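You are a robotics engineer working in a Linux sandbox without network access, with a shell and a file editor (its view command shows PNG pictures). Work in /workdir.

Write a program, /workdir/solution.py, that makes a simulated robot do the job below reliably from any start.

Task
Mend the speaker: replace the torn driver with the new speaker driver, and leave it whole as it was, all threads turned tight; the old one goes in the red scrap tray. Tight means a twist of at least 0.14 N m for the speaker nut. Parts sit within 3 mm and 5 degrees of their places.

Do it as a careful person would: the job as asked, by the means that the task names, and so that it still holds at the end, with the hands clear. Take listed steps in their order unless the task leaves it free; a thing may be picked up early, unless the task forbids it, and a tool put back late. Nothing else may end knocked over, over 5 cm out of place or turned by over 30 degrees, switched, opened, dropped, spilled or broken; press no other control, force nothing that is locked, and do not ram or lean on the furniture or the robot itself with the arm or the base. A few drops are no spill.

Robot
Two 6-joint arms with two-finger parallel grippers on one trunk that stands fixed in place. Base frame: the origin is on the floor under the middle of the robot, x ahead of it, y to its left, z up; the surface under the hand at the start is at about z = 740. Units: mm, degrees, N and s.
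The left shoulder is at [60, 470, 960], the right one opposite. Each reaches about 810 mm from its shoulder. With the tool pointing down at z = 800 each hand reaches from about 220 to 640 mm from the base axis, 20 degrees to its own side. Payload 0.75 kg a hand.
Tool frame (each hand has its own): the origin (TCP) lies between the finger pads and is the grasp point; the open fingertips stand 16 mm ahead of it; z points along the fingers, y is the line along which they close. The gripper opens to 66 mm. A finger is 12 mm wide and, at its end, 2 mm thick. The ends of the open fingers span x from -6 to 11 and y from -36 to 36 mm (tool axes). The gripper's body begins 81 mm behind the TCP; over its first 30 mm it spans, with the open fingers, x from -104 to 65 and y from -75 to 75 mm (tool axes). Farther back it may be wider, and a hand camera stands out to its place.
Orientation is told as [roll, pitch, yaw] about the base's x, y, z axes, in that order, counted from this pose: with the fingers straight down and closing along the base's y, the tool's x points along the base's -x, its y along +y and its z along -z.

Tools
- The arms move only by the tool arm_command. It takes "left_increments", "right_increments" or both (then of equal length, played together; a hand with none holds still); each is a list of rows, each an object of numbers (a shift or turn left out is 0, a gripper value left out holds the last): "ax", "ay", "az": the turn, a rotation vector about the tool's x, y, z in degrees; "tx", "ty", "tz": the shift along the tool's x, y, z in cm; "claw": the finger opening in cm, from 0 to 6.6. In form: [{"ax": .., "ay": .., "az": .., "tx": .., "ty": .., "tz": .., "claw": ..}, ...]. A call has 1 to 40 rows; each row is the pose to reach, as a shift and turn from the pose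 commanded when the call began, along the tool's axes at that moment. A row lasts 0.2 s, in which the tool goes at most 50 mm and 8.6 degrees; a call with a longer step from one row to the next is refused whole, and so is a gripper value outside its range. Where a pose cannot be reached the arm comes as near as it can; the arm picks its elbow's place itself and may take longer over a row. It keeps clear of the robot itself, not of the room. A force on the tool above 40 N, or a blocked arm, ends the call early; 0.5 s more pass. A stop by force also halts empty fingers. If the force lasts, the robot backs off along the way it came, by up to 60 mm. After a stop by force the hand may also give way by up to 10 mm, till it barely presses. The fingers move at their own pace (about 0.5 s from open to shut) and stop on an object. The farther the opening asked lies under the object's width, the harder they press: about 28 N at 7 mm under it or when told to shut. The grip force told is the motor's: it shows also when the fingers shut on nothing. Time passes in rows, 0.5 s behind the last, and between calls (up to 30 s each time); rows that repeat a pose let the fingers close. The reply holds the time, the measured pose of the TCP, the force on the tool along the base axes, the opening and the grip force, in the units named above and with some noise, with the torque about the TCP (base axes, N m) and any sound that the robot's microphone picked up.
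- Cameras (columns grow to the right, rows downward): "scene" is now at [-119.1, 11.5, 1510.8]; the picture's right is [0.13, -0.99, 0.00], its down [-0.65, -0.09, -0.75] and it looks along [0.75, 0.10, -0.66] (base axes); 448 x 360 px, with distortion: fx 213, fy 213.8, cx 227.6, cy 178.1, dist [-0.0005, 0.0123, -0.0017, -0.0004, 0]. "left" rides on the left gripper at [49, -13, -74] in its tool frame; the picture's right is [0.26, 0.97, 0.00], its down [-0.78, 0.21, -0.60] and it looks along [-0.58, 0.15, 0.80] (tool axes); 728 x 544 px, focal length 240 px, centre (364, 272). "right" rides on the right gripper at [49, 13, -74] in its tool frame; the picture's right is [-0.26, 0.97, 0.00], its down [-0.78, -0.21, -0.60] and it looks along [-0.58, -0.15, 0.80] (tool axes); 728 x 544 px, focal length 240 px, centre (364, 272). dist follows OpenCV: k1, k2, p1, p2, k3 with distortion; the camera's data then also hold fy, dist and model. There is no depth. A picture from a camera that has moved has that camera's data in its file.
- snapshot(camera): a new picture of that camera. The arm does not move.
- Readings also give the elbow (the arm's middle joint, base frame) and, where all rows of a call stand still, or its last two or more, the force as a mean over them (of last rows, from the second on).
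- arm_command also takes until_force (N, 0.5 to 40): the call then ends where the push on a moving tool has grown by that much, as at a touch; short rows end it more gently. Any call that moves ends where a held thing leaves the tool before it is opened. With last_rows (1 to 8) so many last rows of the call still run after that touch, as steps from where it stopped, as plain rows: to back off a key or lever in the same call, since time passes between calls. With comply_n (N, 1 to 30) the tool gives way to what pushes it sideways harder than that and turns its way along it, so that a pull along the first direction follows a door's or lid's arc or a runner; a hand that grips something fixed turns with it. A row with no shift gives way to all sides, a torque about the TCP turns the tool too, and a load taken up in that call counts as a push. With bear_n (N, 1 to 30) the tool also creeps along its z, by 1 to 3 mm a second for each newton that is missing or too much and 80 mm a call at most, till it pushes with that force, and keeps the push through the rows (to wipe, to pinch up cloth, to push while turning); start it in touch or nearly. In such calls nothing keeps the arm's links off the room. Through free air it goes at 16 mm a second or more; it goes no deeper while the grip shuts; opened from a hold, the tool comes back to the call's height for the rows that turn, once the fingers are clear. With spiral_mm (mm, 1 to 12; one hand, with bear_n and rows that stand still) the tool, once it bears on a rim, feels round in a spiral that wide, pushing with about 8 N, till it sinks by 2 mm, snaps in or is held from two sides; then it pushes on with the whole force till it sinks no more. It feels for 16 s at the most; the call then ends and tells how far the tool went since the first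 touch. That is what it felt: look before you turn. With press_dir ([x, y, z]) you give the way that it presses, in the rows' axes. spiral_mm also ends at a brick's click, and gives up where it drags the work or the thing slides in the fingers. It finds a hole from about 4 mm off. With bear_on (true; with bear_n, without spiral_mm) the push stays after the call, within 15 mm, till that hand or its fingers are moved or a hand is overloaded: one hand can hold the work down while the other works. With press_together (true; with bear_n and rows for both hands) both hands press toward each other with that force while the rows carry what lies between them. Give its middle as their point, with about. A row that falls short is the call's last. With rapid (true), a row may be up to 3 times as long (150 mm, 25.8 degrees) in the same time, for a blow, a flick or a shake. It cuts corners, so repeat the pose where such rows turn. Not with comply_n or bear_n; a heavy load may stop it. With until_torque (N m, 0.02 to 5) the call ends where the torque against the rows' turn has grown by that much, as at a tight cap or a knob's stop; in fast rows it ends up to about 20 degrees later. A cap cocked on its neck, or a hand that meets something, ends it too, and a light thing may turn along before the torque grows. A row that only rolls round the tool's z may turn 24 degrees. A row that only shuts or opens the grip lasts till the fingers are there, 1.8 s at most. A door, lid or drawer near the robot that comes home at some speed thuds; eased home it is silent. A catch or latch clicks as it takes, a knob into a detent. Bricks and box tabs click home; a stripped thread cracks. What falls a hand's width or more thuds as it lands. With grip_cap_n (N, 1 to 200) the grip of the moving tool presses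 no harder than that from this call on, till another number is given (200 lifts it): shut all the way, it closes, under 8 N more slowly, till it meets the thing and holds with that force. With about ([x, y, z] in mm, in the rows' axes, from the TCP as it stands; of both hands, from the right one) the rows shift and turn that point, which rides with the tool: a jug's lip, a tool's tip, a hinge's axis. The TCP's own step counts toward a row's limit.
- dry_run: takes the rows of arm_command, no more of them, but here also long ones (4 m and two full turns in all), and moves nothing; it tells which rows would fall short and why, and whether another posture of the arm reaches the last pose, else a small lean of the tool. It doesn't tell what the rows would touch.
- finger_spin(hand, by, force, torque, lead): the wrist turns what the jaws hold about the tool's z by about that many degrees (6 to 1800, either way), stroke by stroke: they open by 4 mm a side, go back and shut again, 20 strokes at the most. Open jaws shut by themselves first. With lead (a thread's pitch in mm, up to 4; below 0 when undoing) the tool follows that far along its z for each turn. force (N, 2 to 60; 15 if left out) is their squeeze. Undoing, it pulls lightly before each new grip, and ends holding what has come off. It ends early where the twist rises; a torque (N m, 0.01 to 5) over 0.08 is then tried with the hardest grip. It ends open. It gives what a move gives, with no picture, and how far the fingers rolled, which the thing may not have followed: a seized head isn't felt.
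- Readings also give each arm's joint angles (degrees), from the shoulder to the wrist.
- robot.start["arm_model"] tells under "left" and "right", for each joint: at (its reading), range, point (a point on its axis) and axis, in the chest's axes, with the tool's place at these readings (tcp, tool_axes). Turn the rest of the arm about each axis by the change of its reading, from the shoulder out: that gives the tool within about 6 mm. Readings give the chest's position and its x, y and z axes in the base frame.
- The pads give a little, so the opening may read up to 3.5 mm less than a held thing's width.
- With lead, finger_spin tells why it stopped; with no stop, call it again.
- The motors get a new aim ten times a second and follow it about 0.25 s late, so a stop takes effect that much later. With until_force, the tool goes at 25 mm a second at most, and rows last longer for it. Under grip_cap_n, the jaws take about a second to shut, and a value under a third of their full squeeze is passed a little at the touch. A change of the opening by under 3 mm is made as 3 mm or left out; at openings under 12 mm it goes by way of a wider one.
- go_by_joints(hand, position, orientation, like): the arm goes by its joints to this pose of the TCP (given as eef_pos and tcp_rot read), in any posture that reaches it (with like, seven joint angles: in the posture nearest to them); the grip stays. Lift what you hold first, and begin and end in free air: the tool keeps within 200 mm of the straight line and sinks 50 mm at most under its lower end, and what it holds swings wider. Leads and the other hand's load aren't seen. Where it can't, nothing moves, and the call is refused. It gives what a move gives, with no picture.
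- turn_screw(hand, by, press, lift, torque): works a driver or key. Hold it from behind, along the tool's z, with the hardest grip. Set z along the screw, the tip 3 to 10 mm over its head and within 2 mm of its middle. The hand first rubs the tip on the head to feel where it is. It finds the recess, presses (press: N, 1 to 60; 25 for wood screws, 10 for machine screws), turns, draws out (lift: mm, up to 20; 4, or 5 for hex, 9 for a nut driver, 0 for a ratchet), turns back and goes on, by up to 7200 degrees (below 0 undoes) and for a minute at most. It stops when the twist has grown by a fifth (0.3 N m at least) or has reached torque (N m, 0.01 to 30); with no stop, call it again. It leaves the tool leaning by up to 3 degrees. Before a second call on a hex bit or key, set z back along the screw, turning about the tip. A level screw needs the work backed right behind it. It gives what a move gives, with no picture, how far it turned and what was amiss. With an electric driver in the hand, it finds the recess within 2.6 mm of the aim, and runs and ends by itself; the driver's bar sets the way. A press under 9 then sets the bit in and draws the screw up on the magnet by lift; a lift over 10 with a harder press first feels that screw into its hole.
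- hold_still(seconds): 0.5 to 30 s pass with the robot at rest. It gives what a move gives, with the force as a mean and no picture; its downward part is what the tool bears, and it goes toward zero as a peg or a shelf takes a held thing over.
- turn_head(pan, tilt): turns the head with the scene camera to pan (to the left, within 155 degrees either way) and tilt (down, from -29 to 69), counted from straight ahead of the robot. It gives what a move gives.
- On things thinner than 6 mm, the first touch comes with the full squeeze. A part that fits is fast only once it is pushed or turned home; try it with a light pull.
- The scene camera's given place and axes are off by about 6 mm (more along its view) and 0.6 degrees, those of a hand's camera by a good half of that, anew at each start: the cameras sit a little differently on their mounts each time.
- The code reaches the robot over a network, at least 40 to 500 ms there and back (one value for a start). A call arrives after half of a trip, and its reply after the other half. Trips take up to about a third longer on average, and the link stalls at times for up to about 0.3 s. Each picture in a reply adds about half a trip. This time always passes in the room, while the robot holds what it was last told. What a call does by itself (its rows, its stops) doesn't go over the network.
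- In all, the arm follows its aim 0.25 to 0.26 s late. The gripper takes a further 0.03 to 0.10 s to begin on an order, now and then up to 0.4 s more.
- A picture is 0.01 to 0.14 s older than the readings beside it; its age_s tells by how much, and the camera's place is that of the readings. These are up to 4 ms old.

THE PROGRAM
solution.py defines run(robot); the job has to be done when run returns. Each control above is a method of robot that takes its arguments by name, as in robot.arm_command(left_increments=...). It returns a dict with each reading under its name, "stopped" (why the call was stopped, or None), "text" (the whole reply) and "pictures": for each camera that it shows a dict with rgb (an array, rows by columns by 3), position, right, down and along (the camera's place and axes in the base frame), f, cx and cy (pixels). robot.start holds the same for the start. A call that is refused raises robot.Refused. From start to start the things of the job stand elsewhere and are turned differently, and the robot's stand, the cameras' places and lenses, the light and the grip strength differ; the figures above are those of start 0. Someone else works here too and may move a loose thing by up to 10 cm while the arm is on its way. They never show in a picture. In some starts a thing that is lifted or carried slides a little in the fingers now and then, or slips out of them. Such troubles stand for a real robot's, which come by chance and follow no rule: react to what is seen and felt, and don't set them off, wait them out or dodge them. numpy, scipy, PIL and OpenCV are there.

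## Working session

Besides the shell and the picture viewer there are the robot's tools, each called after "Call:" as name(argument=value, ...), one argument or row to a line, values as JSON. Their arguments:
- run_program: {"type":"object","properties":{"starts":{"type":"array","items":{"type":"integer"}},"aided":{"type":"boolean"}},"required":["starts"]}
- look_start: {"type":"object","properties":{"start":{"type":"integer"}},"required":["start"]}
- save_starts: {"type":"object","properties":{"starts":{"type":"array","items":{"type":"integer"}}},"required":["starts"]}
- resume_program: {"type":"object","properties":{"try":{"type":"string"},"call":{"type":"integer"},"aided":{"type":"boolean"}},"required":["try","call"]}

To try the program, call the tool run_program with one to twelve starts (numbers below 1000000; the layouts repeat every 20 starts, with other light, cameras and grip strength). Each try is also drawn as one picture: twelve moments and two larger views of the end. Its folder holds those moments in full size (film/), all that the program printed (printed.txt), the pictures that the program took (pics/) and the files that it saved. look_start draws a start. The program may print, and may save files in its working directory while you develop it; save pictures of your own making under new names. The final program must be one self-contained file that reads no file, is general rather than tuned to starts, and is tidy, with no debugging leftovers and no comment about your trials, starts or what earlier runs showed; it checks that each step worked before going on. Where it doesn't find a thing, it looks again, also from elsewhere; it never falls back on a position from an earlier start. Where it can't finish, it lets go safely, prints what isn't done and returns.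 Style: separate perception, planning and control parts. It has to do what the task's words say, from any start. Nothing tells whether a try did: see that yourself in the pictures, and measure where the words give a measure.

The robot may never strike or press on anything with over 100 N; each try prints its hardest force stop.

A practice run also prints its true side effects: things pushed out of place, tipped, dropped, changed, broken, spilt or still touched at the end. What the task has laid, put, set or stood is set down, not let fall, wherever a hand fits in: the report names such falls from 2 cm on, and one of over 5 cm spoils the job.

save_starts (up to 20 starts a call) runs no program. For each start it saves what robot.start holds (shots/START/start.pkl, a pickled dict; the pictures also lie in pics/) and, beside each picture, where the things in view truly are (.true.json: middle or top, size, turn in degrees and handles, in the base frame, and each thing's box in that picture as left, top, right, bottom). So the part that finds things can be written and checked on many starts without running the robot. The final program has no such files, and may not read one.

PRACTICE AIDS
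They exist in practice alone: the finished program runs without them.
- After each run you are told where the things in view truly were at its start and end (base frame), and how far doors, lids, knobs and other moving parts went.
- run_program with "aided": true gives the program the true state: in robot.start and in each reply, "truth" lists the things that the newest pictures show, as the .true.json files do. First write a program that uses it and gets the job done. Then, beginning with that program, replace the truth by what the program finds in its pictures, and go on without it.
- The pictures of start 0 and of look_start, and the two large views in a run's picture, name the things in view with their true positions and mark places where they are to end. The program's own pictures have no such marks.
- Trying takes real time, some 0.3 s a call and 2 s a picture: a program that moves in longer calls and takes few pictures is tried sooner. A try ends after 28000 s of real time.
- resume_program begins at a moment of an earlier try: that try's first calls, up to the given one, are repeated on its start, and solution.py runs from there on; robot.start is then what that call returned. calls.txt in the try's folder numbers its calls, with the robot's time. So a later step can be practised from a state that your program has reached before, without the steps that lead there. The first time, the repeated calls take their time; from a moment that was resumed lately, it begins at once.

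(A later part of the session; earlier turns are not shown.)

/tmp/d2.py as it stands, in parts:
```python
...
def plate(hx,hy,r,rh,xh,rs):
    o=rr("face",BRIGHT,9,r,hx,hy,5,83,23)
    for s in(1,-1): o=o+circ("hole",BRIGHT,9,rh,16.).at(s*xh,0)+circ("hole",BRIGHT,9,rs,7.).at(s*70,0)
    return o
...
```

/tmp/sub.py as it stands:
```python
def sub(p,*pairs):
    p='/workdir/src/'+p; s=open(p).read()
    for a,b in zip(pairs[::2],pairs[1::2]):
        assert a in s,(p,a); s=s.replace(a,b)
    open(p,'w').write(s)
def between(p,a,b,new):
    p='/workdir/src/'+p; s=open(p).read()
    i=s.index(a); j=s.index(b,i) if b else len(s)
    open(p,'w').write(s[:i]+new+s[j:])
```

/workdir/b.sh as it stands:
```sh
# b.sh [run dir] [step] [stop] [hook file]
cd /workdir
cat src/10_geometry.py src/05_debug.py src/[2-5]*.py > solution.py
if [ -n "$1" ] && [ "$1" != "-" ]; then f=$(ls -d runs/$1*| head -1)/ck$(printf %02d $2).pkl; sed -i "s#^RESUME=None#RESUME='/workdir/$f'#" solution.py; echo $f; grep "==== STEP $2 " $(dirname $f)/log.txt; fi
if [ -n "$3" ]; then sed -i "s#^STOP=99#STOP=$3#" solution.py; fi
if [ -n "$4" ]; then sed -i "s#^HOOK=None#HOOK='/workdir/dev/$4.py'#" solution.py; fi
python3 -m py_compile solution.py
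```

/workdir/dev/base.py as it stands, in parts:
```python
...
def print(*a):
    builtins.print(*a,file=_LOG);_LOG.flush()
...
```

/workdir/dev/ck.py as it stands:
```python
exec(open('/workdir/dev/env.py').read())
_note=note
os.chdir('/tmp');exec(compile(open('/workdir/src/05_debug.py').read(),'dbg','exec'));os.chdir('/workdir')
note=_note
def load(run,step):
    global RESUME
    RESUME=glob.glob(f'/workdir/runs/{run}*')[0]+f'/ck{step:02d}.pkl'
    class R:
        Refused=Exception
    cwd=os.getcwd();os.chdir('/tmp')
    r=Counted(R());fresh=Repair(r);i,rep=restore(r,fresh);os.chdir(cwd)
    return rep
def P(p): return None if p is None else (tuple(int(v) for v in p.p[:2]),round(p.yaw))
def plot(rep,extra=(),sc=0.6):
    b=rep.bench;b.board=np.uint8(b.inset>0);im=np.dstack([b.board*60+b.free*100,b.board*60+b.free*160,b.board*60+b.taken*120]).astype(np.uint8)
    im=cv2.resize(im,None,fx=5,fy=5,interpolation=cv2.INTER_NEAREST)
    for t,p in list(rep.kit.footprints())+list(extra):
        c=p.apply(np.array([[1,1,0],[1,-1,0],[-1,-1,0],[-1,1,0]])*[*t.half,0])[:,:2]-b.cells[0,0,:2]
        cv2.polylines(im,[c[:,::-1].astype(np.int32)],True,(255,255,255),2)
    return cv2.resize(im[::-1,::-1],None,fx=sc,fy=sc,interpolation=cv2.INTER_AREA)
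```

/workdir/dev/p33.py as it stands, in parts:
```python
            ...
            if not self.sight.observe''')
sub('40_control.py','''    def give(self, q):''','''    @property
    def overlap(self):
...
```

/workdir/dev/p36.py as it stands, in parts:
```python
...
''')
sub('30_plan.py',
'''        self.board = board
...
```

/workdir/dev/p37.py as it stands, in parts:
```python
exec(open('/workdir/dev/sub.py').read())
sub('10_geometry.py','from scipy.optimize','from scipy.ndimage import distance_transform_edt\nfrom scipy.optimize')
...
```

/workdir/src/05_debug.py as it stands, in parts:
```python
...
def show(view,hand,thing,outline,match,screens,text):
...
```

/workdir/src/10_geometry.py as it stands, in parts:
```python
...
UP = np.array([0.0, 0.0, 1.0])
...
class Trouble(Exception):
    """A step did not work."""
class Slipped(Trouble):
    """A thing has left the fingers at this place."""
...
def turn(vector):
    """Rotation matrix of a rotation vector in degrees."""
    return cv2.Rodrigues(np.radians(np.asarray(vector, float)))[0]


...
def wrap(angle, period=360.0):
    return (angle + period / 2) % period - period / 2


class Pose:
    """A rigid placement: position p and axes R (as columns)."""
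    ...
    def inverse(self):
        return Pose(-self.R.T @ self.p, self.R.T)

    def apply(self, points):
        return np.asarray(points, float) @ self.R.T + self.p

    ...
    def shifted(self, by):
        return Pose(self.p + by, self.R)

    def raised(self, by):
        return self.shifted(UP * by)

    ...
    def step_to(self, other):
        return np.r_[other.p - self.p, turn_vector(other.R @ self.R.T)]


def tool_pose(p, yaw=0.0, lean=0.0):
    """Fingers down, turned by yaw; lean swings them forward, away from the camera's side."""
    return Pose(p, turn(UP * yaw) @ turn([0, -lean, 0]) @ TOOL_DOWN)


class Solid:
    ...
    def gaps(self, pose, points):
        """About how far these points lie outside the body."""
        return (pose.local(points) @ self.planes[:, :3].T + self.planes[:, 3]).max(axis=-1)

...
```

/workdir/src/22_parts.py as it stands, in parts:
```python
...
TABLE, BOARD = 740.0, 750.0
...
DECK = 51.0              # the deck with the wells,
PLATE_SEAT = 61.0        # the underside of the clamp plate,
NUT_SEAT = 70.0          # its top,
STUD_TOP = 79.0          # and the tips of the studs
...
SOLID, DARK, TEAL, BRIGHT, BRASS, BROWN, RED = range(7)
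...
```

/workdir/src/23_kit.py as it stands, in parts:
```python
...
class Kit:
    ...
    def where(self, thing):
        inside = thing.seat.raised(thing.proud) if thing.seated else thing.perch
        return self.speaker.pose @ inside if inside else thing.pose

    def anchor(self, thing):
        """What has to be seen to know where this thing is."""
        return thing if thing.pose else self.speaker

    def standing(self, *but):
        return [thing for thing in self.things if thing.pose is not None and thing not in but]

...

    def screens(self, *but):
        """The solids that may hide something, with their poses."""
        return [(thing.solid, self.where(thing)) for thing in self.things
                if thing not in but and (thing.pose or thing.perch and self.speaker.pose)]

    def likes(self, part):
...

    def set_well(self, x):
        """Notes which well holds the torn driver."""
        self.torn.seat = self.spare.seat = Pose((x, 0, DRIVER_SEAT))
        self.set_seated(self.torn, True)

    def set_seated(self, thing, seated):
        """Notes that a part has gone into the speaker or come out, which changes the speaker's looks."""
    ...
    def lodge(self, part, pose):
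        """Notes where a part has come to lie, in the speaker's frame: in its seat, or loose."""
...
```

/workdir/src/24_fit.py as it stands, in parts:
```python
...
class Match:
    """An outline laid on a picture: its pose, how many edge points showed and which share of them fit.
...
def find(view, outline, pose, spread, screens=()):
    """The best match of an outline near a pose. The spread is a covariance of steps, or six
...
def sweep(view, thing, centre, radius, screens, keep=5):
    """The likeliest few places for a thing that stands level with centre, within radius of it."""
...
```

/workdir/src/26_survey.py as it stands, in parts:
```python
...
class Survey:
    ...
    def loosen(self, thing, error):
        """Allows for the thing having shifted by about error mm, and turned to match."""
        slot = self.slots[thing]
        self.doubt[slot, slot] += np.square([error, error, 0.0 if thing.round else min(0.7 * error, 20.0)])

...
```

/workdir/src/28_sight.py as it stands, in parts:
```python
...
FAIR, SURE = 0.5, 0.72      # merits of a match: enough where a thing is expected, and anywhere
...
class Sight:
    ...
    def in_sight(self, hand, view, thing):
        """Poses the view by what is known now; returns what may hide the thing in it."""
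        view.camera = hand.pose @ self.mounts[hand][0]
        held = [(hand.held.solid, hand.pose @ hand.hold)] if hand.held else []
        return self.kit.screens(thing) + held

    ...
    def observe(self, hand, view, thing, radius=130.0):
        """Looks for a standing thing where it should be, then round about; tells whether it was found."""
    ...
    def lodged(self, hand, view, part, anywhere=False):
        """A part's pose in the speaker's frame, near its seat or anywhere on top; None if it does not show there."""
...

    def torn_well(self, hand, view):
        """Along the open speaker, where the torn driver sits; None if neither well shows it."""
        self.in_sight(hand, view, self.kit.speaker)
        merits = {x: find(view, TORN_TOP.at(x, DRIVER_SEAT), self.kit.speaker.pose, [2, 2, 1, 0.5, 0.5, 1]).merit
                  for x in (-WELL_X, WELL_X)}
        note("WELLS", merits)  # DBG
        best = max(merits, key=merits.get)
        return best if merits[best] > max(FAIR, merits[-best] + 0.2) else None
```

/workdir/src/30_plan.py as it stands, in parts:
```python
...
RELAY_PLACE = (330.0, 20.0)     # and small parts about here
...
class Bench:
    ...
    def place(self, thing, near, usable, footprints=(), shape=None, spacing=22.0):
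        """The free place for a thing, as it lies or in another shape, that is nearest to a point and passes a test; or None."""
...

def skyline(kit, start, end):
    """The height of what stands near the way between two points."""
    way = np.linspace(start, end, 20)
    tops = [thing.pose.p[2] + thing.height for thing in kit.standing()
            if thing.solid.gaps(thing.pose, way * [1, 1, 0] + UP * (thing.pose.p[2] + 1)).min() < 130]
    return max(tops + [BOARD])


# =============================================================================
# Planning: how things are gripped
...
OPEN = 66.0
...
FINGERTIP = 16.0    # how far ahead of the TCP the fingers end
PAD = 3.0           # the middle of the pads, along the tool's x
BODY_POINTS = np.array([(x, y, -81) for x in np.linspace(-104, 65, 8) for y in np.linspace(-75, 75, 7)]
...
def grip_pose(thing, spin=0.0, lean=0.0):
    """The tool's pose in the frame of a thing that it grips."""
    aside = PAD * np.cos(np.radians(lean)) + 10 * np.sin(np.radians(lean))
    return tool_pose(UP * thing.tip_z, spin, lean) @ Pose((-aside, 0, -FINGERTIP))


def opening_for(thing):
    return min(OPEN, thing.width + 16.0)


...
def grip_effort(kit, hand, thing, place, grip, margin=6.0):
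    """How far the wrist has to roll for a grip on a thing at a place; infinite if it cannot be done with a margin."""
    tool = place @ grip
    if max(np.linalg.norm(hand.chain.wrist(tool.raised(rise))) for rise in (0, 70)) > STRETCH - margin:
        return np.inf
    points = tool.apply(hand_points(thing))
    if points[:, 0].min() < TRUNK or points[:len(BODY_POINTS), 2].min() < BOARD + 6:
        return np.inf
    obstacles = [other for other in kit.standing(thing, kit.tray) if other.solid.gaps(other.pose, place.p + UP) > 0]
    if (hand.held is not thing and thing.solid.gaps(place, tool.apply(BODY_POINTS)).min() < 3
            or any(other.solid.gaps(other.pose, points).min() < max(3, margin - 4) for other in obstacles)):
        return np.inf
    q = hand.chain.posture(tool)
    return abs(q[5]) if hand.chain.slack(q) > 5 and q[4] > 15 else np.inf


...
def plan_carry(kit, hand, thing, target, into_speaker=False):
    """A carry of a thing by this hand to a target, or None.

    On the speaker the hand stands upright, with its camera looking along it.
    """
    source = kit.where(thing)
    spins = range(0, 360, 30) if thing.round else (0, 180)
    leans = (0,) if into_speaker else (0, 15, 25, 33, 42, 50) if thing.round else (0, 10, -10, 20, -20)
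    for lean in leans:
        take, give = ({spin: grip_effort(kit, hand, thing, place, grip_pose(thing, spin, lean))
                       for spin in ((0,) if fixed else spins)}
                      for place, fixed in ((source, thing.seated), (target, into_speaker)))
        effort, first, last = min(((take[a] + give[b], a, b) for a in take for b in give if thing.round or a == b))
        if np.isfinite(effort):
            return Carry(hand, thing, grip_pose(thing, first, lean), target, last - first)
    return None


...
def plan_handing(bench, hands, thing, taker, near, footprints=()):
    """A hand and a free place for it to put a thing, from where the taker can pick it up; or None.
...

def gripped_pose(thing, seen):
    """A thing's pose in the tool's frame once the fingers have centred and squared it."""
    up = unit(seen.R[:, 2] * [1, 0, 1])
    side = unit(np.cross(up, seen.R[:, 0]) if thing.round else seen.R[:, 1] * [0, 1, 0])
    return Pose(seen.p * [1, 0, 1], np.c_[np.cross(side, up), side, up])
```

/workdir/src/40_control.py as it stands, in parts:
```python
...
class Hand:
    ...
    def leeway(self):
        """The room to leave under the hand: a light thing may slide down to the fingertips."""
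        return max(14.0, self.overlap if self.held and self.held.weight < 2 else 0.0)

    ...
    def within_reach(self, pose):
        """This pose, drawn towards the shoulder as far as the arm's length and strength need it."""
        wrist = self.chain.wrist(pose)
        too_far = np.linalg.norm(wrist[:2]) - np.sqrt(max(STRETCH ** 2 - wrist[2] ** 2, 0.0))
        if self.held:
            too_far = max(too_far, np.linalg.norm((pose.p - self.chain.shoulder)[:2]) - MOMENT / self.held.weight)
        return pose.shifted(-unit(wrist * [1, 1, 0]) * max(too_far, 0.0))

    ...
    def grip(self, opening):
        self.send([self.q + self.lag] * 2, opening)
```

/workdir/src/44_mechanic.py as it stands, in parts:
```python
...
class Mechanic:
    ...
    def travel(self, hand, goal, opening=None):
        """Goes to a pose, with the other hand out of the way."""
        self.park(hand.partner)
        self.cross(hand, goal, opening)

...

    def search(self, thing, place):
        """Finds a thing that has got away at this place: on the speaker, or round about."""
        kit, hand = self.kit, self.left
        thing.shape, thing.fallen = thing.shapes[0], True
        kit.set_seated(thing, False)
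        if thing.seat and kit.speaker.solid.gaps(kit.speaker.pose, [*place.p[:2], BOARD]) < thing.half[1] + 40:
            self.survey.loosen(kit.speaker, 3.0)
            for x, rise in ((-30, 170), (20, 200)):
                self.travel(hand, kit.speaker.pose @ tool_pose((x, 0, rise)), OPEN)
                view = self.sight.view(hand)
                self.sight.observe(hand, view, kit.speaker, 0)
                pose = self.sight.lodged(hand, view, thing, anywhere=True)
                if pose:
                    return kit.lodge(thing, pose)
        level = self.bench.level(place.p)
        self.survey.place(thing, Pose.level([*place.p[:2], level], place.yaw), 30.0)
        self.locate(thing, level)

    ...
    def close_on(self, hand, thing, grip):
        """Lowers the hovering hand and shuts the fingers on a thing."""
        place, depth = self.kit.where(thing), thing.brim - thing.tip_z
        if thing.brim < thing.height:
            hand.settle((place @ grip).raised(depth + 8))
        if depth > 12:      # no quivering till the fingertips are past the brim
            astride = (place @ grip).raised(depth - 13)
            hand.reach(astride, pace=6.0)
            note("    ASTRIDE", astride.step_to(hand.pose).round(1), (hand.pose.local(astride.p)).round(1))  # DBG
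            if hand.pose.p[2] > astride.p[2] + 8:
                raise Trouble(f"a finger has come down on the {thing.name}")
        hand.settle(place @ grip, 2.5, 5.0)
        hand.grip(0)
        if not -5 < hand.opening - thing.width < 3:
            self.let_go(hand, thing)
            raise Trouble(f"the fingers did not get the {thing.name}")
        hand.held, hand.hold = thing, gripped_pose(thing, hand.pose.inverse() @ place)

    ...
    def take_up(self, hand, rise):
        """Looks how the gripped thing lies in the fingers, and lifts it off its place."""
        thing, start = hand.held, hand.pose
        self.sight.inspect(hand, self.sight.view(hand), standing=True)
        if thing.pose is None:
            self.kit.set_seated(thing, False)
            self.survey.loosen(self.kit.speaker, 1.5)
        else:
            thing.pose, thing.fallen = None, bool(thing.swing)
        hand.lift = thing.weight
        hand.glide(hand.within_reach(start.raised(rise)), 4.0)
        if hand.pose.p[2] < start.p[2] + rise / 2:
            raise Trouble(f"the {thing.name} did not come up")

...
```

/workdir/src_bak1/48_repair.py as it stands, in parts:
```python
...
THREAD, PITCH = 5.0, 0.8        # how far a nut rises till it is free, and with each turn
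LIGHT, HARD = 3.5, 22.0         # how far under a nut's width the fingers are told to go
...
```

View /workdir/pics/b.png

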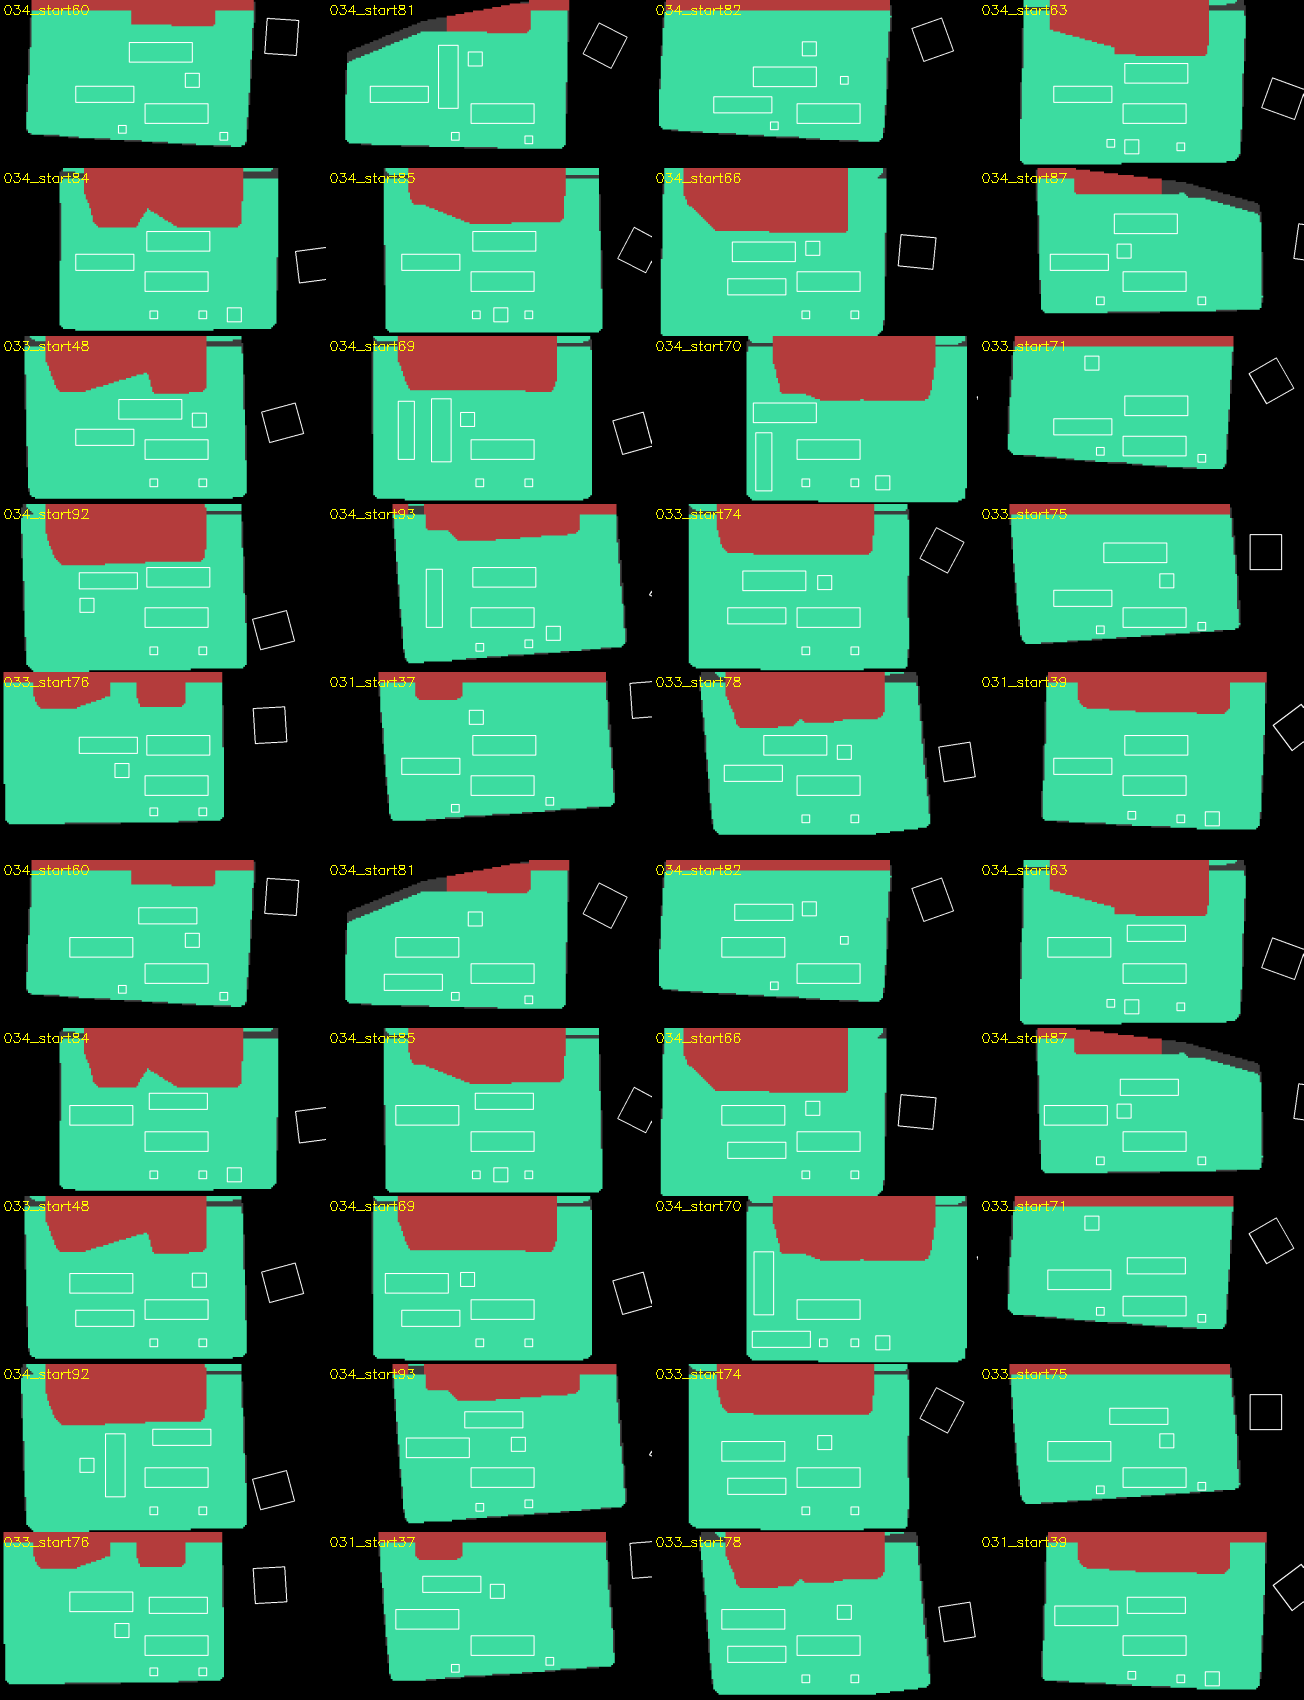

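```bash
cd /workdir && cat src/24_fit.py; sed -n 1,125p src/10_geometry.py; cat dev/env.py
```

```text
# =============================================================================
# Perception: finding a part in a picture
# =============================================================================

BOARD_COLOUR = np.array([120.0, 155.0, 134.0])


def ramp(values, low, high):
    return np.clip((values - low) / (high - low), 0, 1)


def board_colour(rgb):
    """The green board's colour in this picture, or None if too little of it shows."""
    pixels = rgb[::4, ::4].reshape(-1, 3) + 1.0
    u, v = np.log(pixels[:, 1] / pixels[:, 0]), np.log(pixels[:, 2] / pixels[:, 1])
    green = pixels[(u - v > 0.2) & (u > 0.08) & (u < 0.7) & (v < 0.08) & (pixels[:, 1] > 45)]
    if len(green) < 120:
        return None
    return np.median(green / green[:, 1:2], axis=0) * np.percentile(green[:, 1], 65)


def colour_layers(rgb, board):
    """How much each pixel looks like each of the parts' materials."""
    level = np.log(rgb * (BOARD_COLOUR / board).astype(np.float32) + 4)
    u, v = level[..., 1] - level[..., 0], level[..., 2] - level[..., 1]
    lit = ramp(level.max(axis=2), 2.9, 3.4)
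    solid = ramp(np.hypot(u - 0.25, v + 0.14), 0.08, 0.24)
    return np.dstack([
        solid,
        solid * ramp(-level[..., 1], -5.1, -4.85),
        ramp(u, 0.3, 0.6) * ramp(v, -0.17, -0.05) * lit,
        1.6 * level.mean(axis=2),
        ramp(-v, 0.3, 0.8) * ramp(u, -0.7, -0.5) * lit,
        ramp(-u, 0.1, 0.4) * ramp(-v, 0.1, 0.35) * lit,
        ramp(-u, 0.4, 0.8) * ramp(v, -0.45, -0.25) * lit]).astype(np.float32)


class View:
    """One picture, with the camera's pose and the solids that ride with the camera, posed in its frame."""

    def __init__(self, picture, camera, board, screens=()):
        self.lens, self.camera, self.screens = Lens(picture), camera, list(screens)
        rgb = picture["rgb"]
        if "dist" in picture:
            given = np.array([[picture["f"], 0, picture["cx"]], [0, picture["fy"], picture["cy"]], [0, 0, 1]])
            wanted = np.array([[picture["f"], 0, picture["cx"]], [0, picture["f"], picture["cy"]], [0, 0, 1]])
            rgb = cv2.undistort(rgb, given, np.array(picture["dist"], float), None, wanted)
        self.rgb = cv2.GaussianBlur(rgb.astype(np.float32), (0, 0), 0.8)
        self.light = cv2.GaussianBlur(rgb.astype(np.float32) ** 2.2, (0, 0), 0.8)
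        self.layers = colour_layers(self.rgb, board)

    def project(self, points):
        return self.lens.project(self.camera, points)

    def shows(self, points, screens=()):
        """Which of these points lie in the picture with nothing before them."""
        seen = self.lens.inside(self.project(points)) & (self.camera.local(points)[:, 2] > 15)
        for solid, pose in [(solid, self.camera @ pose) for solid, pose in self.screens] + list(screens):
            seen &= ~solid.hides(pose, self.camera.p, points)
        return seen

    def layer_at(self, points, layer):
        """A colour layer's values at these points; NaN outside the picture."""
        pixels = self.project(points)
        index = np.clip(np.rint(pixels).astype(int), 0, self.lens.size - 1)
        return np.where(self.lens.inside(pixels, 0), self.layers[index[..., 1], index[..., 0], layer], np.nan)

    def clear(self, points):
        """A quick test for many points: does the sight to the table there pass the fingers?"""
        if not hasattr(self, "open_sight"):
            grid = np.dstack(np.meshgrid(*(np.arange(4, n + 8, 8) for n in self.lens.size)))
            far = 130 * self.lens.rays(Pose(), grid.reshape(-1, 2))
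            hidden = [solid.hides(pose, np.zeros(3), far) for solid, pose in self.screens]
            self.open_sight = ~np.any(hidden + [np.zeros(len(far), bool)], axis=0).reshape(grid.shape[:2])
        index = np.clip(self.project(points).astype(int), 0, self.lens.size - 1) // 8
        return self.open_sight[index[..., 1], index[..., 0]]


class Match:
    """An outline laid on a picture: its pose, how many edge points showed and which share of them fit.

    What the edges alone say about a step s from that pose: they cost s.weight.s - 2 pull.s.
    """

    def __init__(self, pose, count=0, share=0.0, weight=None, pull=None):
        self.pose, self.count, self.share, self.weight, self.pull = pose, count, share, weight, pull

    @property
    def merit(self):
        return self.share * self.count / (self.count + 6)


def rough_scores(view, outline, pose, steps, reach):
    """How well the outline suits the colours when the pose is moved by each of the steps."""
    axes = Rotation.from_rotvec(steps[:, 3:], degrees=True).as_matrix() @ pose.R
    origins = pose.p + steps[:, :3]
    high, low = (np.einsum("kij,nj->kni", axes, points, optimize=True) + origins[:, None] for points in (
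        outline.points + outline.high * np.minimum(outline.depth, reach)[:, None],
        outline.points + outline.low * reach))
    contrast = np.clip(view.layer_at(high, outline.layer) - view.layer_at(low, outline.layer), -1, 1)
    seen = outline.faces(np.einsum("kji,kj->ki", axes, view.camera.p - origins))
    seen &= np.isfinite(contrast) & view.clear(low)
    return np.where(seen, contrast, 0).sum(axis=1) / (seen.sum(axis=1) + 0.12 * len(outline))


def rough_poses(view, outline, pose, spread, keep=3):
    """The likeliest few poses within a covariance, by drawing many and breeding the best."""
    rng = np.random.default_rng(0)
    outline = outline.thinned(90)
    values, vectors = np.linalg.eigh(spread)
    root = vectors * np.sqrt(np.maximum(values, 0))
    size = np.abs(outline.points).max()
    effect = np.linalg.norm(root * np.repeat([1, np.radians(size)], 3)[:, None], axis=0) + 1e-9
    pixel = np.linalg.norm(pose.p - view.camera.p) / view.lens.f
    reach = float(np.clip(effect.max(), 2.0, max(min(outline.depth.max(), 12.0), 2 * pixel)))
    draws = rng.normal(size=(int(np.clip(300 * effect.max() / reach, 300, 6000)), 6)) * 1.4
    draws[0] = 0
    while True:
        scores = rough_scores(view, outline, pose, draws @ root.T, reach) - 0.004 * (draws ** 2).sum(axis=1)
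        best = []
        for draw in draws[np.argsort(-scores)[:200]]:
            if all(np.abs((draw - other) * effect).max() > reach for other in best):
                best.append(draw)
        if reach <= max(2.0, 1.5 * pixel):
            return [pose.moved(root @ draw) for draw in best[:keep]]
        parents = np.repeat(best[:12], 70, axis=0)
        draws = np.vstack([best[:12], parents + rng.normal(size=parents.shape) * np.minimum(0.6 * reach / effect, 0.7)])
        reach *= 0.65


def edge_shifts(view, outline, pose, reach, screens):
    """Looks across each visible edge point: the points, their normals in the picture,
    how far off the edge lies along these and whether there is one."""
    outline = outline[outline.faces(pose.local(view.camera.p))]
    outline = outline[view.shows(pose.apply(outline.points), screens)]
    if len(outline) == 0:
        return np.zeros((0, 3)), np.zeros((0, 2)), np.zeros(0), np.zeros(0, bool)
    pixels, along, inward, outward = (view.project(pose.apply(outline.points + 0.1 * way))
                                      for way in (0, outline.tangents, outline.high, outline.low))
    along = unit(along - pixels)
    normals = along[:, ::-1] * [-1, 1]
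    normals *= np.sign(((outward - inward) * normals).sum(axis=1))[:, None]

    def across(image, places):
        spots = pixels[:, None] + places[..., None] * normals[:, None]
        return sum(sample(image, spots + k * along[:, None]) for k in (-1, 0, 1)) / 3

    places = np.arange(-reach - 2, reach + 2.01, 0.5)
    layers = np.concatenate([across(view.layers[..., k:k + 4].copy(), places) for k in (0, 4)], axis=2)
    falls = layers[:, :-6] - layers[:, 6:]
    falls[..., BRASS] = np.maximum(falls[..., BRASS], 0.5 * falls[..., SOLID])     # glare may whiten brass
    falls = np.minimum(falls[np.arange(len(outline)), :, outline.layer], 1.2) * (1 - 0.3 * (places[3:-3] / reach) ** 2)
    shifts, strength = peaks(falls, places[3:-3])
    near = np.arange(-2.5, 2.6, 0.5)
    colours = across(view.light, shifts[:, None] + near)
    extra, _ = peaks(np.linalg.norm(colours[:, 4:] - colours[:, :-4], axis=2), near[2:-2])
    return pose.apply(outline.points), normals, shifts + extra, strength > 0.16


def refine(view, outline, pose, prior, spread, screens):
    """Draws a pose onto the edges in the picture."""
    stiffness = np.linalg.inv(spread + 1e-4 * np.eye(6))
    for reach in (7, 5, 3, 2.5, 2.5):
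        points, normals, shifts, found = edge_shifts(view, outline, pose, reach, screens)
        if found.sum() < 6:
            return Match(pose)
        pixels = view.project(points)
        ways = list(np.eye(3)) + [np.radians(np.cross(axis, points - pose.p)) for axis in np.eye(3)]
        slopes = np.array([((view.project(points + 0.01 * way) - pixels) * normals).sum(axis=1) for way in ways]).T * 100
        trust = found * min(1.0, 40 / found.sum()) / 0.4 ** 2
        step = np.zeros(6)
        for scale in np.array([3.0, 1.5, 1.0, 1.0]) * reach / 5:
            weights = trust / (1 + ((slopes @ step - shifts) / scale) ** 2)
            weight, pull = slopes.T @ (slopes * weights[:, None]), slopes.T @ (weights * shifts)
            step = np.linalg.solve(weight + stiffness, pull - stiffness @ prior.step_to(pose))
        pose = pose.moved(step)
    fitting = found & (np.abs(slopes @ step - shifts) < 1.0)
    return Match(pose, len(points), float(fitting.mean()), weight, pull - weight @ step)


def find(view, outline, pose, spread, screens=()):
    """The best match of an outline near a pose. The spread is a covariance of steps, or six
    standard deviations; screens are the solids, with their poses, that may hide some of it."""
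    spread = np.diag(np.square(spread)) if np.ndim(spread) == 1 else spread
    matches = [refine(view, outline, start, pose, spread, screens)
               for start in [pose] + rough_poses(view, outline, pose, spread)]
    return max(matches, key=lambda match: match.merit)


def sweep(view, thing, centre, radius, screens, keep=5):
    """The likeliest few places for a thing that stands level with centre, within radius of it."""
    outline = thing.outline.thinned(50)
    reach = min(0.45 * thing.half[1], 13.0)
    line = np.arange(-radius, radius + 1, 1.2 * reach)
    shifts = np.array([(x, y, 0.0) for x in line for y in line if np.hypot(x, y) <= radius])
    shifts = shifts[view.shows(centre.p + shifts + UP * thing.height, screens)]
    yaws = [0.0] if thing.round else np.arange(-thing.period / 2, thing.period / 2, 10.0)
    steps = np.array([np.r_[shift, 0, 0, yaw] for yaw in yaws for shift in shifts]).reshape(-1, 6)
    scores = np.concatenate([rough_scores(view, outline, centre, steps[k:k + 3000], reach)
                             for k in range(0, len(steps), 3000)] or [[]])
    best = []
    for step in steps[np.argsort(-scores)[:400]]:
        if all(np.linalg.norm(step[:2] - other[:2]) > 1.5 * thing.half[1] for other in best):
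            best.append(step)
    return [centre.moved(step) for step in best[:keep]]


def dotted(view, pose, screens):
    """Does the top of a grille in this pose show its rows of holes?"""
    x, y = np.meshgrid(np.arange(-64, 64, 0.5), np.arange(-16, 16, 1.0))
    points = pose.apply(np.c_[x.flat, y.flat, np.full(x.size, GRILLE_HEIGHT)])
    top = np.log(sample(view.rgb.mean(axis=2), view.project(points).reshape(*x.shape, 2)) + 4)
    ripple = np.clip(top - cv2.blur(top, (7, 1)), -0.1, 0.1) * view.shows(points, screens).reshape(x.shape)
    waves, holes = np.abs(np.fft.rfft(ripple)).mean(axis=0), round(128 / DOT_PITCH)
    return waves[holes - 2:holes + 3].max() > 2.2 * np.median(waves[holes - 10:holes + 11])
"""Mend the speaker: open it, swap the torn driver for the new one and close it again.

Units are mm, degrees, N and s; places are in the robot's base frame.
"""
import re

import cv2
import numpy as np
from scipy.ndimage import distance_transform_edt
from scipy.optimize import least_squares
from scipy.spatial import ConvexHull
from scipy.spatial.transform import Rotation

# =============================================================================
# Geometry
# =============================================================================

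UP = np.array([0.0, 0.0, 1.0])
TOOL_DOWN = np.diag([-1.0, 1.0, -1.0])


class Trouble(Exception):
    """A step did not work."""


class Slipped(Trouble):
    """A thing has left the fingers at this place."""

    def __init__(self, thing, place):
        super().__init__(f"the {thing.name} slipped out of the fingers")
        self.thing, self.place = thing, place


class Strayed(Trouble):
    """A thing does not show where it was thought to be."""

    def __init__(self, thing):
        super().__init__(f"the {thing.name} was not where it had been")
        self.thing = thing


class Hemmed(Trouble):
    """No hand can take a thing from where it is to where it belongs."""

    def __init__(self, thing):
        super().__init__(f"the {thing.name} is out of reach")
        self.thing = thing


def unit(v):
    v = np.asarray(v, float)
    return v / np.maximum(np.linalg.norm(v, axis=-1, keepdims=True), 1e-12)


def turn(vector):
    """Rotation matrix of a rotation vector in degrees."""
    return cv2.Rodrigues(np.radians(np.asarray(vector, float)))[0]


def turn_vector(matrix):
    return Rotation.from_matrix(matrix).as_rotvec(degrees=True)


def wrap(angle, period=360.0):
    return (angle + period / 2) % period - period / 2


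class Pose:
    """A rigid placement: position p and axes R (as columns)."""

    def __init__(self, p=(0, 0, 0), R=None):
        self.p = np.array(p, float)
        self.R = np.eye(3) if R is None else np.array(R, float)

    @staticmethod
    def level(p, yaw=0.0):
        return Pose(p, turn(UP * yaw))

    @property
    def yaw(self):
        return float(np.degrees(np.arctan2(self.R[1, 0], self.R[0, 0])))

    @property
    def tilt(self):
        return float(np.degrees(np.arccos(min(1.0, abs(self.R[2, 2])))))

    def __matmul__(self, other):
        return Pose(self.p + self.R @ other.p, self.R @ other.R)

    def inverse(self):
        return Pose(-self.R.T @ self.p, self.R.T)

    def apply(self, points):
        return np.asarray(points, float) @ self.R.T + self.p

    def local(self, points):
        return (np.asarray(points, float) - self.p) @ self.R

    def shifted(self, by):
        return Pose(self.p + by, self.R)

    def raised(self, by):
        return self.shifted(UP * by)

    def spun(self, by):
        return Pose(self.p, turn(UP * by) @ self.R)

    def moved(self, step):
        """Shifted by step[:3] and turned about its own origin by step[3:], in the outer axes."""
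        return Pose(self.p + step[:3], turn(step[3:]) @ self.R)

    def step_to(self, other):
        return np.r_[other.p - self.p, turn_vector(other.R @ self.R.T)]


def tool_pose(p, yaw=0.0, lean=0.0):
    """Fingers down, turned by yaw; lean swings them forward, away from the camera's side."""
    return Pose(p, turn(UP * yaw) @ turn([0, -lean, 0]) @ TOOL_DOWN)


class Solid:
    """A convex body, used to tell what it hides from a camera and what comes near it."""

    def __init__(self, corners, margin=0.0):
        self.planes = ConvexHull(np.asarray(corners, float)).equations - [0, 0, 0, margin]
import glob,os,pickle,json,sys,time
os.chdir('/tmp')
for _f in sorted(glob.glob('/workdir/src/[1-9]*.py')): exec(compile(open(_f).read(),_f,'exec'))
os.chdir('/workdir')
def note(*a): print(*a)
np.set_printoptions(precision=2,suppress=True,linewidth=220)
def start(i): return pickle.load(open(f'/workdir/shots/{i}/start.pkl','rb'))
def truths(i):
    d={}
    for c in ['scene','left','right']:
        for t in json.load(open(f'/workdir/shots/{i}/pics/000_{c}.true.json'))['things']: d[t['name']]=t
    return d
def dots(im,uv,col,r=1):
    for q in np.asarray(uv).reshape(-1,2):
        if np.abs(q).max()<3000: cv2.circle(im,(int(q[0]*8),int(q[1]*8)),int(8*r),col,-1,cv2.LINE_AA,3)
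def grid(ims,cols,out,sc=1.0):
    ims=[cv2.resize(i,None,fx=sc,fy=sc,interpolation=cv2.INTER_AREA if sc<1 else cv2.INTER_CUBIC) if sc!=1 else i for i in ims]
    while len(ims)%cols: ims.append(ims[0]*0)
    cv2.imwrite(out,np.vstack([np.hstack(ims[i:i+cols]) for i in range(0,len(ims),cols)]))
def mkview(d,offset=None,chain=None):
    tool=chain.pose(d['q']+(d['offset'] if offset is None else offset));m=Pose(*d['mount'])
    b=board_colour(d['pic']['rgb'])
    v=View(d['pic'],tool@m,b,[(s,m.inverse()) for s in finger_solids(d['w'])]);v.tool=tool;return v
def draw(v,outline,m,im=None,screens=(),sc=1):
    if im is None:
        im=np.clip(v.rgb[:,:,::-1],0,255).astype(np.uint8).copy()
        if sc!=1: im=cv2.resize(im,None,fx=sc,fy=sc,interpolation=cv2.INTER_CUBIC)
    P,n,s,f=edge_shifts(v,outline,m.pose,2.5,screens)
    if len(P):
        uv=(v.project(P)+.5)*sc-.5;ok=f&(np.abs(s)<1);dots(im,uv[ok],(0,255,0),1);dots(im,uv[f&~ok],(0,200,255),1);dots(im,uv[~f],(0,0,255),1)
    return im
```

```bash
cd /workdir && sed -n 125,150p src/10_geometry.py && grep -n "perch\|anchor\|lodge\|landings" src/*.py | cut -c1-200
```

```text
        self.planes = ConvexHull(np.asarray(corners, float)).equations - [0, 0, 0, margin]

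    @staticmethod
    def box(half_x, half_y, bottom, top, margin=0.0):
        return Solid([(x, y, z) for x in (-half_x, half_x) for y in (-half_y, half_y)
                      for z in (bottom, top)], margin)

    @staticmethod
    def drum(radius, bottom, top, margin=0.0):
        angles = np.radians(np.arange(0, 360, 30))
        return Solid([(radius * np.cos(a), radius * np.sin(a), z) for a in angles
                      for z in (bottom, top)], margin)

    def gaps(self, pose, points):
        """About how far these points lie outside the body."""
        return (pose.local(points) @ self.planes[:, :3].T + self.planes[:, 3]).max(axis=-1)

    def hides(self, pose, eye, points):
        eye, points = pose.local(eye), pose.local(points)
        start = self.planes[:, :3] @ eye + self.planes[:, 3]
        rate = (points - eye) @ self.planes[:, :3].T
        rate[np.abs(rate) < 1e-9] = 1e-9
        crossing = -start / rate
        enter = np.where(rate < 0, crossing, 0.0).max(axis=1)
        leave = np.where(rate > 0, crossing, 1.0).min(axis=1)
        return np.maximum(enter, 0.0) < np.minimum(leave, 1.0)
src/23_kit.py:15:        self.perch = None                           # its pose in the speaker's frame while it lies loose on it
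src/23_kit.py:35:        inside = thing.seat.raised(thing.proud) if thing.seated else thing.perch
src/23_kit.py:38:    def anchor(self, thing):
src/23_kit.py:51:                if thing not in but and (thing.pose or thing.perch and self.speaker.pose)]
src/23_kit.py:65:    def landings(self, part):
src/23_kit.py:80:        thing.seated, thing.pose, thing.perch = seated, None, None
src/23_kit.py:89:    def lodge(self, part, pose):
src/23_kit.py:96:        part.perch = None if part.seated else pose
src/28_sight.py:116:    def lodged(self, hand, view, part, anywhere=False):
src/28_sight.py:123:        for level, play in self.kit.landings(part) if anywhere else ():
src/44_mechanic.py:85:                pose = self.sight.lodged(hand, view, thing, anywhere=True)
src/44_mechanic.py:87:                    return kit.lodge(thing, pose)
src/44_mechanic.py:102:        anchor, planned = self.kit.anchor(thing), self.kit.where(thing) @ grip
src/44_mechanic.py:103:        back = 0 if anchor.round else 30 * unit(planned.R[:, 0] * [1, 1, 0])
src/44_mechanic.py:104:        self.survey.loosen(anchor, 1.0)
src/44_mechanic.py:106:        self.check(hand, anchor)
src/44_mechanic.py:108:            raise Trouble(f"the {anchor.name} has been moved")
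src/44_mechanic.py:114:        anchor = self.kit.anchor(thing)
src/44_mechanic.py:117:            self.check(hand, anchor)
src/44_mechanic.py:125:        raise Trouble(f"the {anchor.name} does not keep its place")
src/48_repair.py:103:        if part.perch or any(hand.held is part for hand in self.hands):
src/48_repair.py:398:            pose = self.sight.observe(hand, view, kit.speaker) and self.sight.lodged(hand, view, part)
src/48_repair.py:400:                kit.lodge(part, pose)
```

```bash
cd /workdir && cat > /tmp/e3.py <<'EOF'
exec(open('/workdir/dev/sub.py').read())
sub('23_kit.py','''        self.perch = None                           # its pose in the speaker's frame while it lies loose on it
''','''        self.base = self.perch = None               # what it lies loose on, and its pose in that thing's frame
''',
'''        return self.speaker.pose @ inside if inside else thing.pose
''','''        return self.anchor(thing).pose @ inside if inside else thing.pose
''',
'''        return thing if thing.pose else self.speaker
''','''        return thing if thing.pose else thing.base or self.speaker
''',
'''    def screens(self, *but):
        """The solids that may hide something, with their poses."""
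        return [(thing.solid, self.where(thing)) for thing in self.things
                if thing not in but and (thing.pose or thing.perch and self.speaker.pose)]
''','''    def loose(self, *but):
        """The things that stand on their own or lie on another, with their poses."""
        return [(thing, self.where(thing)) for thing in self.things
                if thing not in but and (thing.pose or thing.base and thing.base.pose)]

    def screens(self, *but):
        """The solids that may hide something, with their poses."""
        return [(thing.solid, pose) for thing, pose in self.loose(*but)]
''',
'''        thing.seated, thing.pose, thing.perch = seated, None, None
''','''        thing.seated, thing.pose, thing.base, thing.perch = seated, None, None, None
''')
between('23_kit.py','    def landings(','    def set_well','''    def bases(self, part, point):
        """What a part that has fallen at this point may have come to lie on."""
        return [base for base in [self.speaker] * bool(part.seat) + [self.grille] if base.pose and not base.swing
                and base.solid.gaps(base.pose, [*point[:2], BOARD]) < part.half[1] + 40]

    def landings(self, part, base):
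        """The ways in which a part may lie on a base, lean on it or lie beside it: each as a height and a slope."""
        if part.round:
            levels = [base.height] if base is self.grille else [NUT_SEAT, STUD_TOP] if part in self.nuts else [DECK, PLATE_SEAT]
            return [(level, 0) for level in levels]
        levels = [base.height] if base is self.grille else np.arange(part.seat.p[2], STUD_TOP + 6, 14)
        return ([(level, 0) for level in levels]
                + [(part.half[0] * np.sin(np.radians(abs(slope))), slope) for slope in range(-39, 40, 13)])

    def rests_on(self, part, base, pose):
        """Would a part, with this pose in the frame of a base, lie on it or lean on it?"""
        top = part.seat.p[2] if base is self.speaker else base.height
        touching = base.solid.gaps(Pose(), pose.apply(part.outline.points)).min() < 8
        return ((np.abs(pose.p[:2]) < base.half + 5).all() and pose.p[2] > top - 6
                or not part.round and touching and pose.p[2] > 8 and pose.tilt > 6)

''')
between('23_kit.py','    def lodge(',None,'''    def lodge(self, part, base, pose):
        """Notes where a part has come to lie, in the frame of a base: in its seat, or loose."""
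        if base is self.speaker:
            error, nut = pose.p - part.seat.p, part in self.nuts
            aside, above, tilt = (6.0, THREAD + 2, 25.0) if nut else (3.0, 3.0, 6.5)
            self.set_seated(part, np.linalg.norm(error[:2]) < aside and error[2] < above and pose.tilt < tilt)
            if abs(error[2] - part.proud) > 2 or not part.seated:
                part.proud = float(np.clip(error[2], 0, nut * THREAD))
        if not part.seated:
            part.base, part.perch = base, pose
''')
between('28_sight.py','    def lodged(','    def torn_well','''    def lodged(self, hand, view, part, base, anywhere=False):
        """A part's pose in the frame of a base, near its seat or anywhere on it; None if it does not show there."""
        outline, likes = part.outline[part.outline.layer != SOLID], self.kit.likes(part)
        self.in_sight(hand, view, base)
        screens = self.kit.screens(base, part) + likes
        guesses = [(base.pose @ part.seat.raised(part.proud), [2.5, 2.5, 6, 3, 3, 2])] if base is self.kit.speaker else []
        radius, spread = (95, [4, 4, 0.5, 1.5, 1.5, 6]) if part.round else (140, [4, 4, 7, 8, 8, 6])
        for level, slope in self.kit.landings(part, base) if anywhere else ():
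            landing = base.pose @ Pose(UP * level, turn([0, slope, 0]))
            guesses += [(pose, spread) for pose in sweep(view, part, landing, radius, screens, 2)]
        matches = [find(view, outline, pose, np.multiply(spread, [1] * 5 + [not part.round]), screens)
                   for pose, spread in guesses]
        match = max(matches, default=Match(base.pose),
                    key=lambda one: one.merit * all(np.linalg.norm((one.pose.p - like.p)[:2]) > 20 for _, like in likes))
        pose = base.pose.inverse() @ match.pose
        show(view, hand, part, outline, match, screens, f"part on {base.name} {(part.seat if base is self.kit.speaker else Pose()).step_to(pose).round(1)}")  # DBG
        return pose if self.kit.rests_on(part, base, pose) and match.merit > FAIR + 0.05 else None

''')
between('44_mechanic.py','    def search(','        level = self.bench.level','''    def search(self, thing, place):
        """Finds a thing that has got away at this place: on the speaker, on the grille or round about."""
        kit, hand = self.kit, self.left
        thing.shape, thing.fallen = thing.shapes[0], True
        kit.set_seated(thing, False)
        for base in kit.bases(thing, place.p):
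            self.survey.loosen(base, 3.0)
            for spot in lookouts(hand, base):
                self.travel(hand, spot, OPEN)
                view = self.sight.view(hand)
                self.sight.observe(hand, view, base, 0)
                pose = self.sight.lodged(hand, view, thing, base, anywhere=True)
                if pose:
                    return kit.lodge(thing, base, pose)
''')
sub('44_mechanic.py','''            raise Trouble(f"the fingers did not get the {thing.name}")
''','''            raise Slipped(thing, place) if thing.perch else Trouble(f"the fingers did not get the {thing.name}")
''',
'''            self.kit.set_seated(thing, False)
            self.survey.loosen(self.kit.speaker, 1.5)
''','''            self.survey.loosen(self.kit.anchor(thing), 1.5)
            self.kit.set_seated(thing, False)
''')
sub('48_repair.py','''self.sight.lodged(hand, view, part)
            if pose:
                kit.lodge(part, pose)''','''self.sight.lodged(hand, view, part, kit.speaker)
            if pose:
                kit.lodge(part, kit.speaker, pose)''')
between('30_plan.py','def skyline(','# ====','''def skyline(kit, start, end):
    """The height of what stands near the way between two points."""
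    way = np.linspace(start, end, 20)
    tops = [pose.p[2] + thing.height + thing.half[0] * abs(pose.R[2, 0]) for thing, pose in kit.loose()
            if thing.solid.gaps(pose, way * [1, 1, 0] + UP * (pose.p[2] + 1)).min() < 130]
    return max(tops + [BOARD])


''')
sub('30_plan.py','''def opening_for(thing):''','''def grip_shifts(thing, place):
    """Where a thing at a place may be gripped, best first, as shifts from the usual grip.

    A long and light thing may also be taken higher up or near an end; one that leans, only near its upper end.
    """
    if thing.round or thing.seated or thing.swing or thing.weight > LIGHT:
        return [(0, 0, 0)]
    if place.p[2] - thing.half[0] * abs(place.R[2, 0]) < BOARD + 8 < place.p[2]:
        return [(np.copysign(55, place.R[2, 0]), 0, 0)]
    return [(x, 0, z) for x in (0, 35, -35, 65, -65) for z in (0, 8) if thing.tip_z + z < thing.height - 7]


def opening_for(thing):''',
'''PAD = 3.0 ''','''LIGHT = 2.0         # the most that a light thing weighs
PAD = 3.0 ''',
'kit.standing(thing, kit.tray) if other.solid.gaps(other.pose, place.p + UP) > 0]','''kit.standing(thing, thing.base, kit.tray)
                 if other.solid.gaps(other.pose, place.p + UP) > 0]''',
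'''    for lean in leans:
        take, give = ({spin: grip_effort(kit, hand, thing, place, grip_pose(thing, spin, lean))
''','''    shifts = [shift for shift in grip_shifts(thing, source) if not (into_speaker and any(shift))]
    for shift, lean in product(shifts, leans):
        take, give = ({spin: grip_effort(kit, hand, thing, place, grip_pose(thing, spin, lean).shifted(shift))
''',
'grip_pose(thing, first, lean), target','grip_pose(thing, first, lean).shifted(shift), target',
'''def gripped_pose(''','''def lookouts(hand, base):
    """Poses from which a hand's camera looks down on a long thing and on what lies on it."""
    yaw = wrap(base.pose.yaw, 180.0) % 180.0
    return [hand.within_reach(Pose.level(base.pose.p, yaw) @ tool_pose((x, 0, rise))) for x, rise in ((-30, 170), (20, 200))]


def gripped_pose(''')
sub('40_control.py','self.held.weight < 2 else','self.held.weight < LIGHT else')
sub('10_geometry.py','import re\n','import re\nfrom itertools import product\n')
EOF
python3 /tmp/e3.py && sed -i 's/    yaw = wrap(base.pose.yaw, 180.0) % 180.0/    yaw = base.pose.yaw % 180.0/' src/30_plan.py && sh b.sh - && grep -n "def posture" -A25 src/10_geometry.py
```

```text
200:    def posture(self, pose):
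201-        """The elbow-up posture for this pose, or None if it is out of reach."""
202-        wrist = self.wrist(pose)
203-        heading = np.degrees(np.arctan2(wrist[1], wrist[0])) * np.sign(self.axes[0, 2])
204-        seed = np.array([heading, 20.0, 85.0, 0.0, 70.0, 0.0])
205-        twist = turn_vector(self.pose(seed).R.T @ pose.R)[2]
206-        seed[5] = twist * np.sign(self.axes[5] @ self.tool.R[:, 2])
207-        q = self.solve(pose, seed)
208-        if q is not None:
209-            q[[3, 5]] = wrap(q[[3, 5]])
210-        return q
211-
212-    def slack(self, q):
213-        """Degrees that this posture keeps from the nearest joint limit."""
214-        if q is None:
215-            return -np.inf
216-        return float(min((q - self.limits[:, 0]).min(), (self.limits[:, 1] - q).min()))
```

```bash
cd /workdir && sed -i 's/    yaw = base.pose.yaw % 180.0/    yaw = wrap(base.pose.yaw - 20, 180.0) + 20/' src/30_plan.py && sh b.sh - && python3 -c "
exec(open('dev/ck.py').read())
rep=load('039_start143',10);print(rep.left.chain.limits)
for t in rep.kit.things: print(t.name,P(t.pose))
rep=load('039_start148',10);kit=rep.kit
for t in rep.kit.things: print(t.name,P(t.pose))
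t0=time.time();print(plan_carry(kit,rep.left,kit.plate,kit.speaker.pose@kit.plate.seat,True))
pl=plan_handing(rep.bench,rep.hands,kit.plate,rep.left,RELAY_PLACE);print(pl[0].side,P(pl[1]),time.time()-t0)
c=plan_carry(kit,pl[0],kit.plate,pl[1]);print(c.grip.p,c.grip.R)
"; grep "==== STEP" runs/039_start143/log.txt
```

```text
[[-175.  175.]
 [-104.   70.]
 [   2.  178.]
 [-175.  175.]
 [-105.  126.]
 [-175.  175.]]
speaker ((346, 93), 88)
grille ((470, 80), 90)
clamp plate ((420, 286), 90)
nut ((239, 32), 90)
nut ((259, 218), 90)
torn driver ((387, -288), 68)
new driver None
scrap tray ((384, -289), 68)
speaker ((331, 86), 94)
grille ((469, 158), 90)
clamp plate ((414, 94), 91)
nut ((254, -38), 90)
nut ((251, 151), 0)
torn driver ((429, -215), 104)
new driver None
scrap tray ((428, -215), 104)
None
==== STEP 0 finding the speaker and the new driver call 0 real 2 cpu 1
==== STEP 1 bringing the speaker within reach of both hands call 7 real 48 cpu 10
==== STEP 2 taking the grille off call 42 real 132 cpu 17
==== STEP 3 bringing the new driver within reach call 89 real 289 cpu 25
==== STEP 4 taking the first nut off call 89 real 289 cpu 25
==== STEP 5 taking the second nut off call 150 real 480 cpu 29
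==== STEP 6 taking the clamp plate off call 209 real 688 cpu 33
==== STEP 7 finding the torn driver call 225 real 722 cpu 35
==== STEP 8 putting the torn driver in the scrap tray call 227 real 726 cpu 36
==== STEP 9 fitting the new driver call 253 real 780 cpu 40
==== STEP 10 fitting the clamp plate call 280 real 860 cpu 44
==== STEP 11 screwing the first nut on call 307 real 941 cpu 51
==== STEP 12 screwing the second nut on and tight call 362 real 1191 cpu 56
==== STEP 13 screwing the first nut tight call 497 real 1769 cpu 64
==== STEP 14 pressing the grille on call 581 real 2103 cpu 69
==== STEP 15 putting the speaker back call 619 real 2202 cpu 74
==== STEP 16 making sure that the grille is latched call 637 real 2262 cpu 78
==== STEP 17 drawing the hands back call 637 real 2262 cpu 78Traceback (most recent call last):
  File "<string>", line 8, in <module>
    pl=plan_handing(rep.bench,rep.hands,kit.plate,rep.left,RELAY_PLACE);print(pl[0].side,P(pl[1]),time.time()-t0)
                                                                              ~~^^^
TypeError: 'NoneType' object is not subscriptable
```

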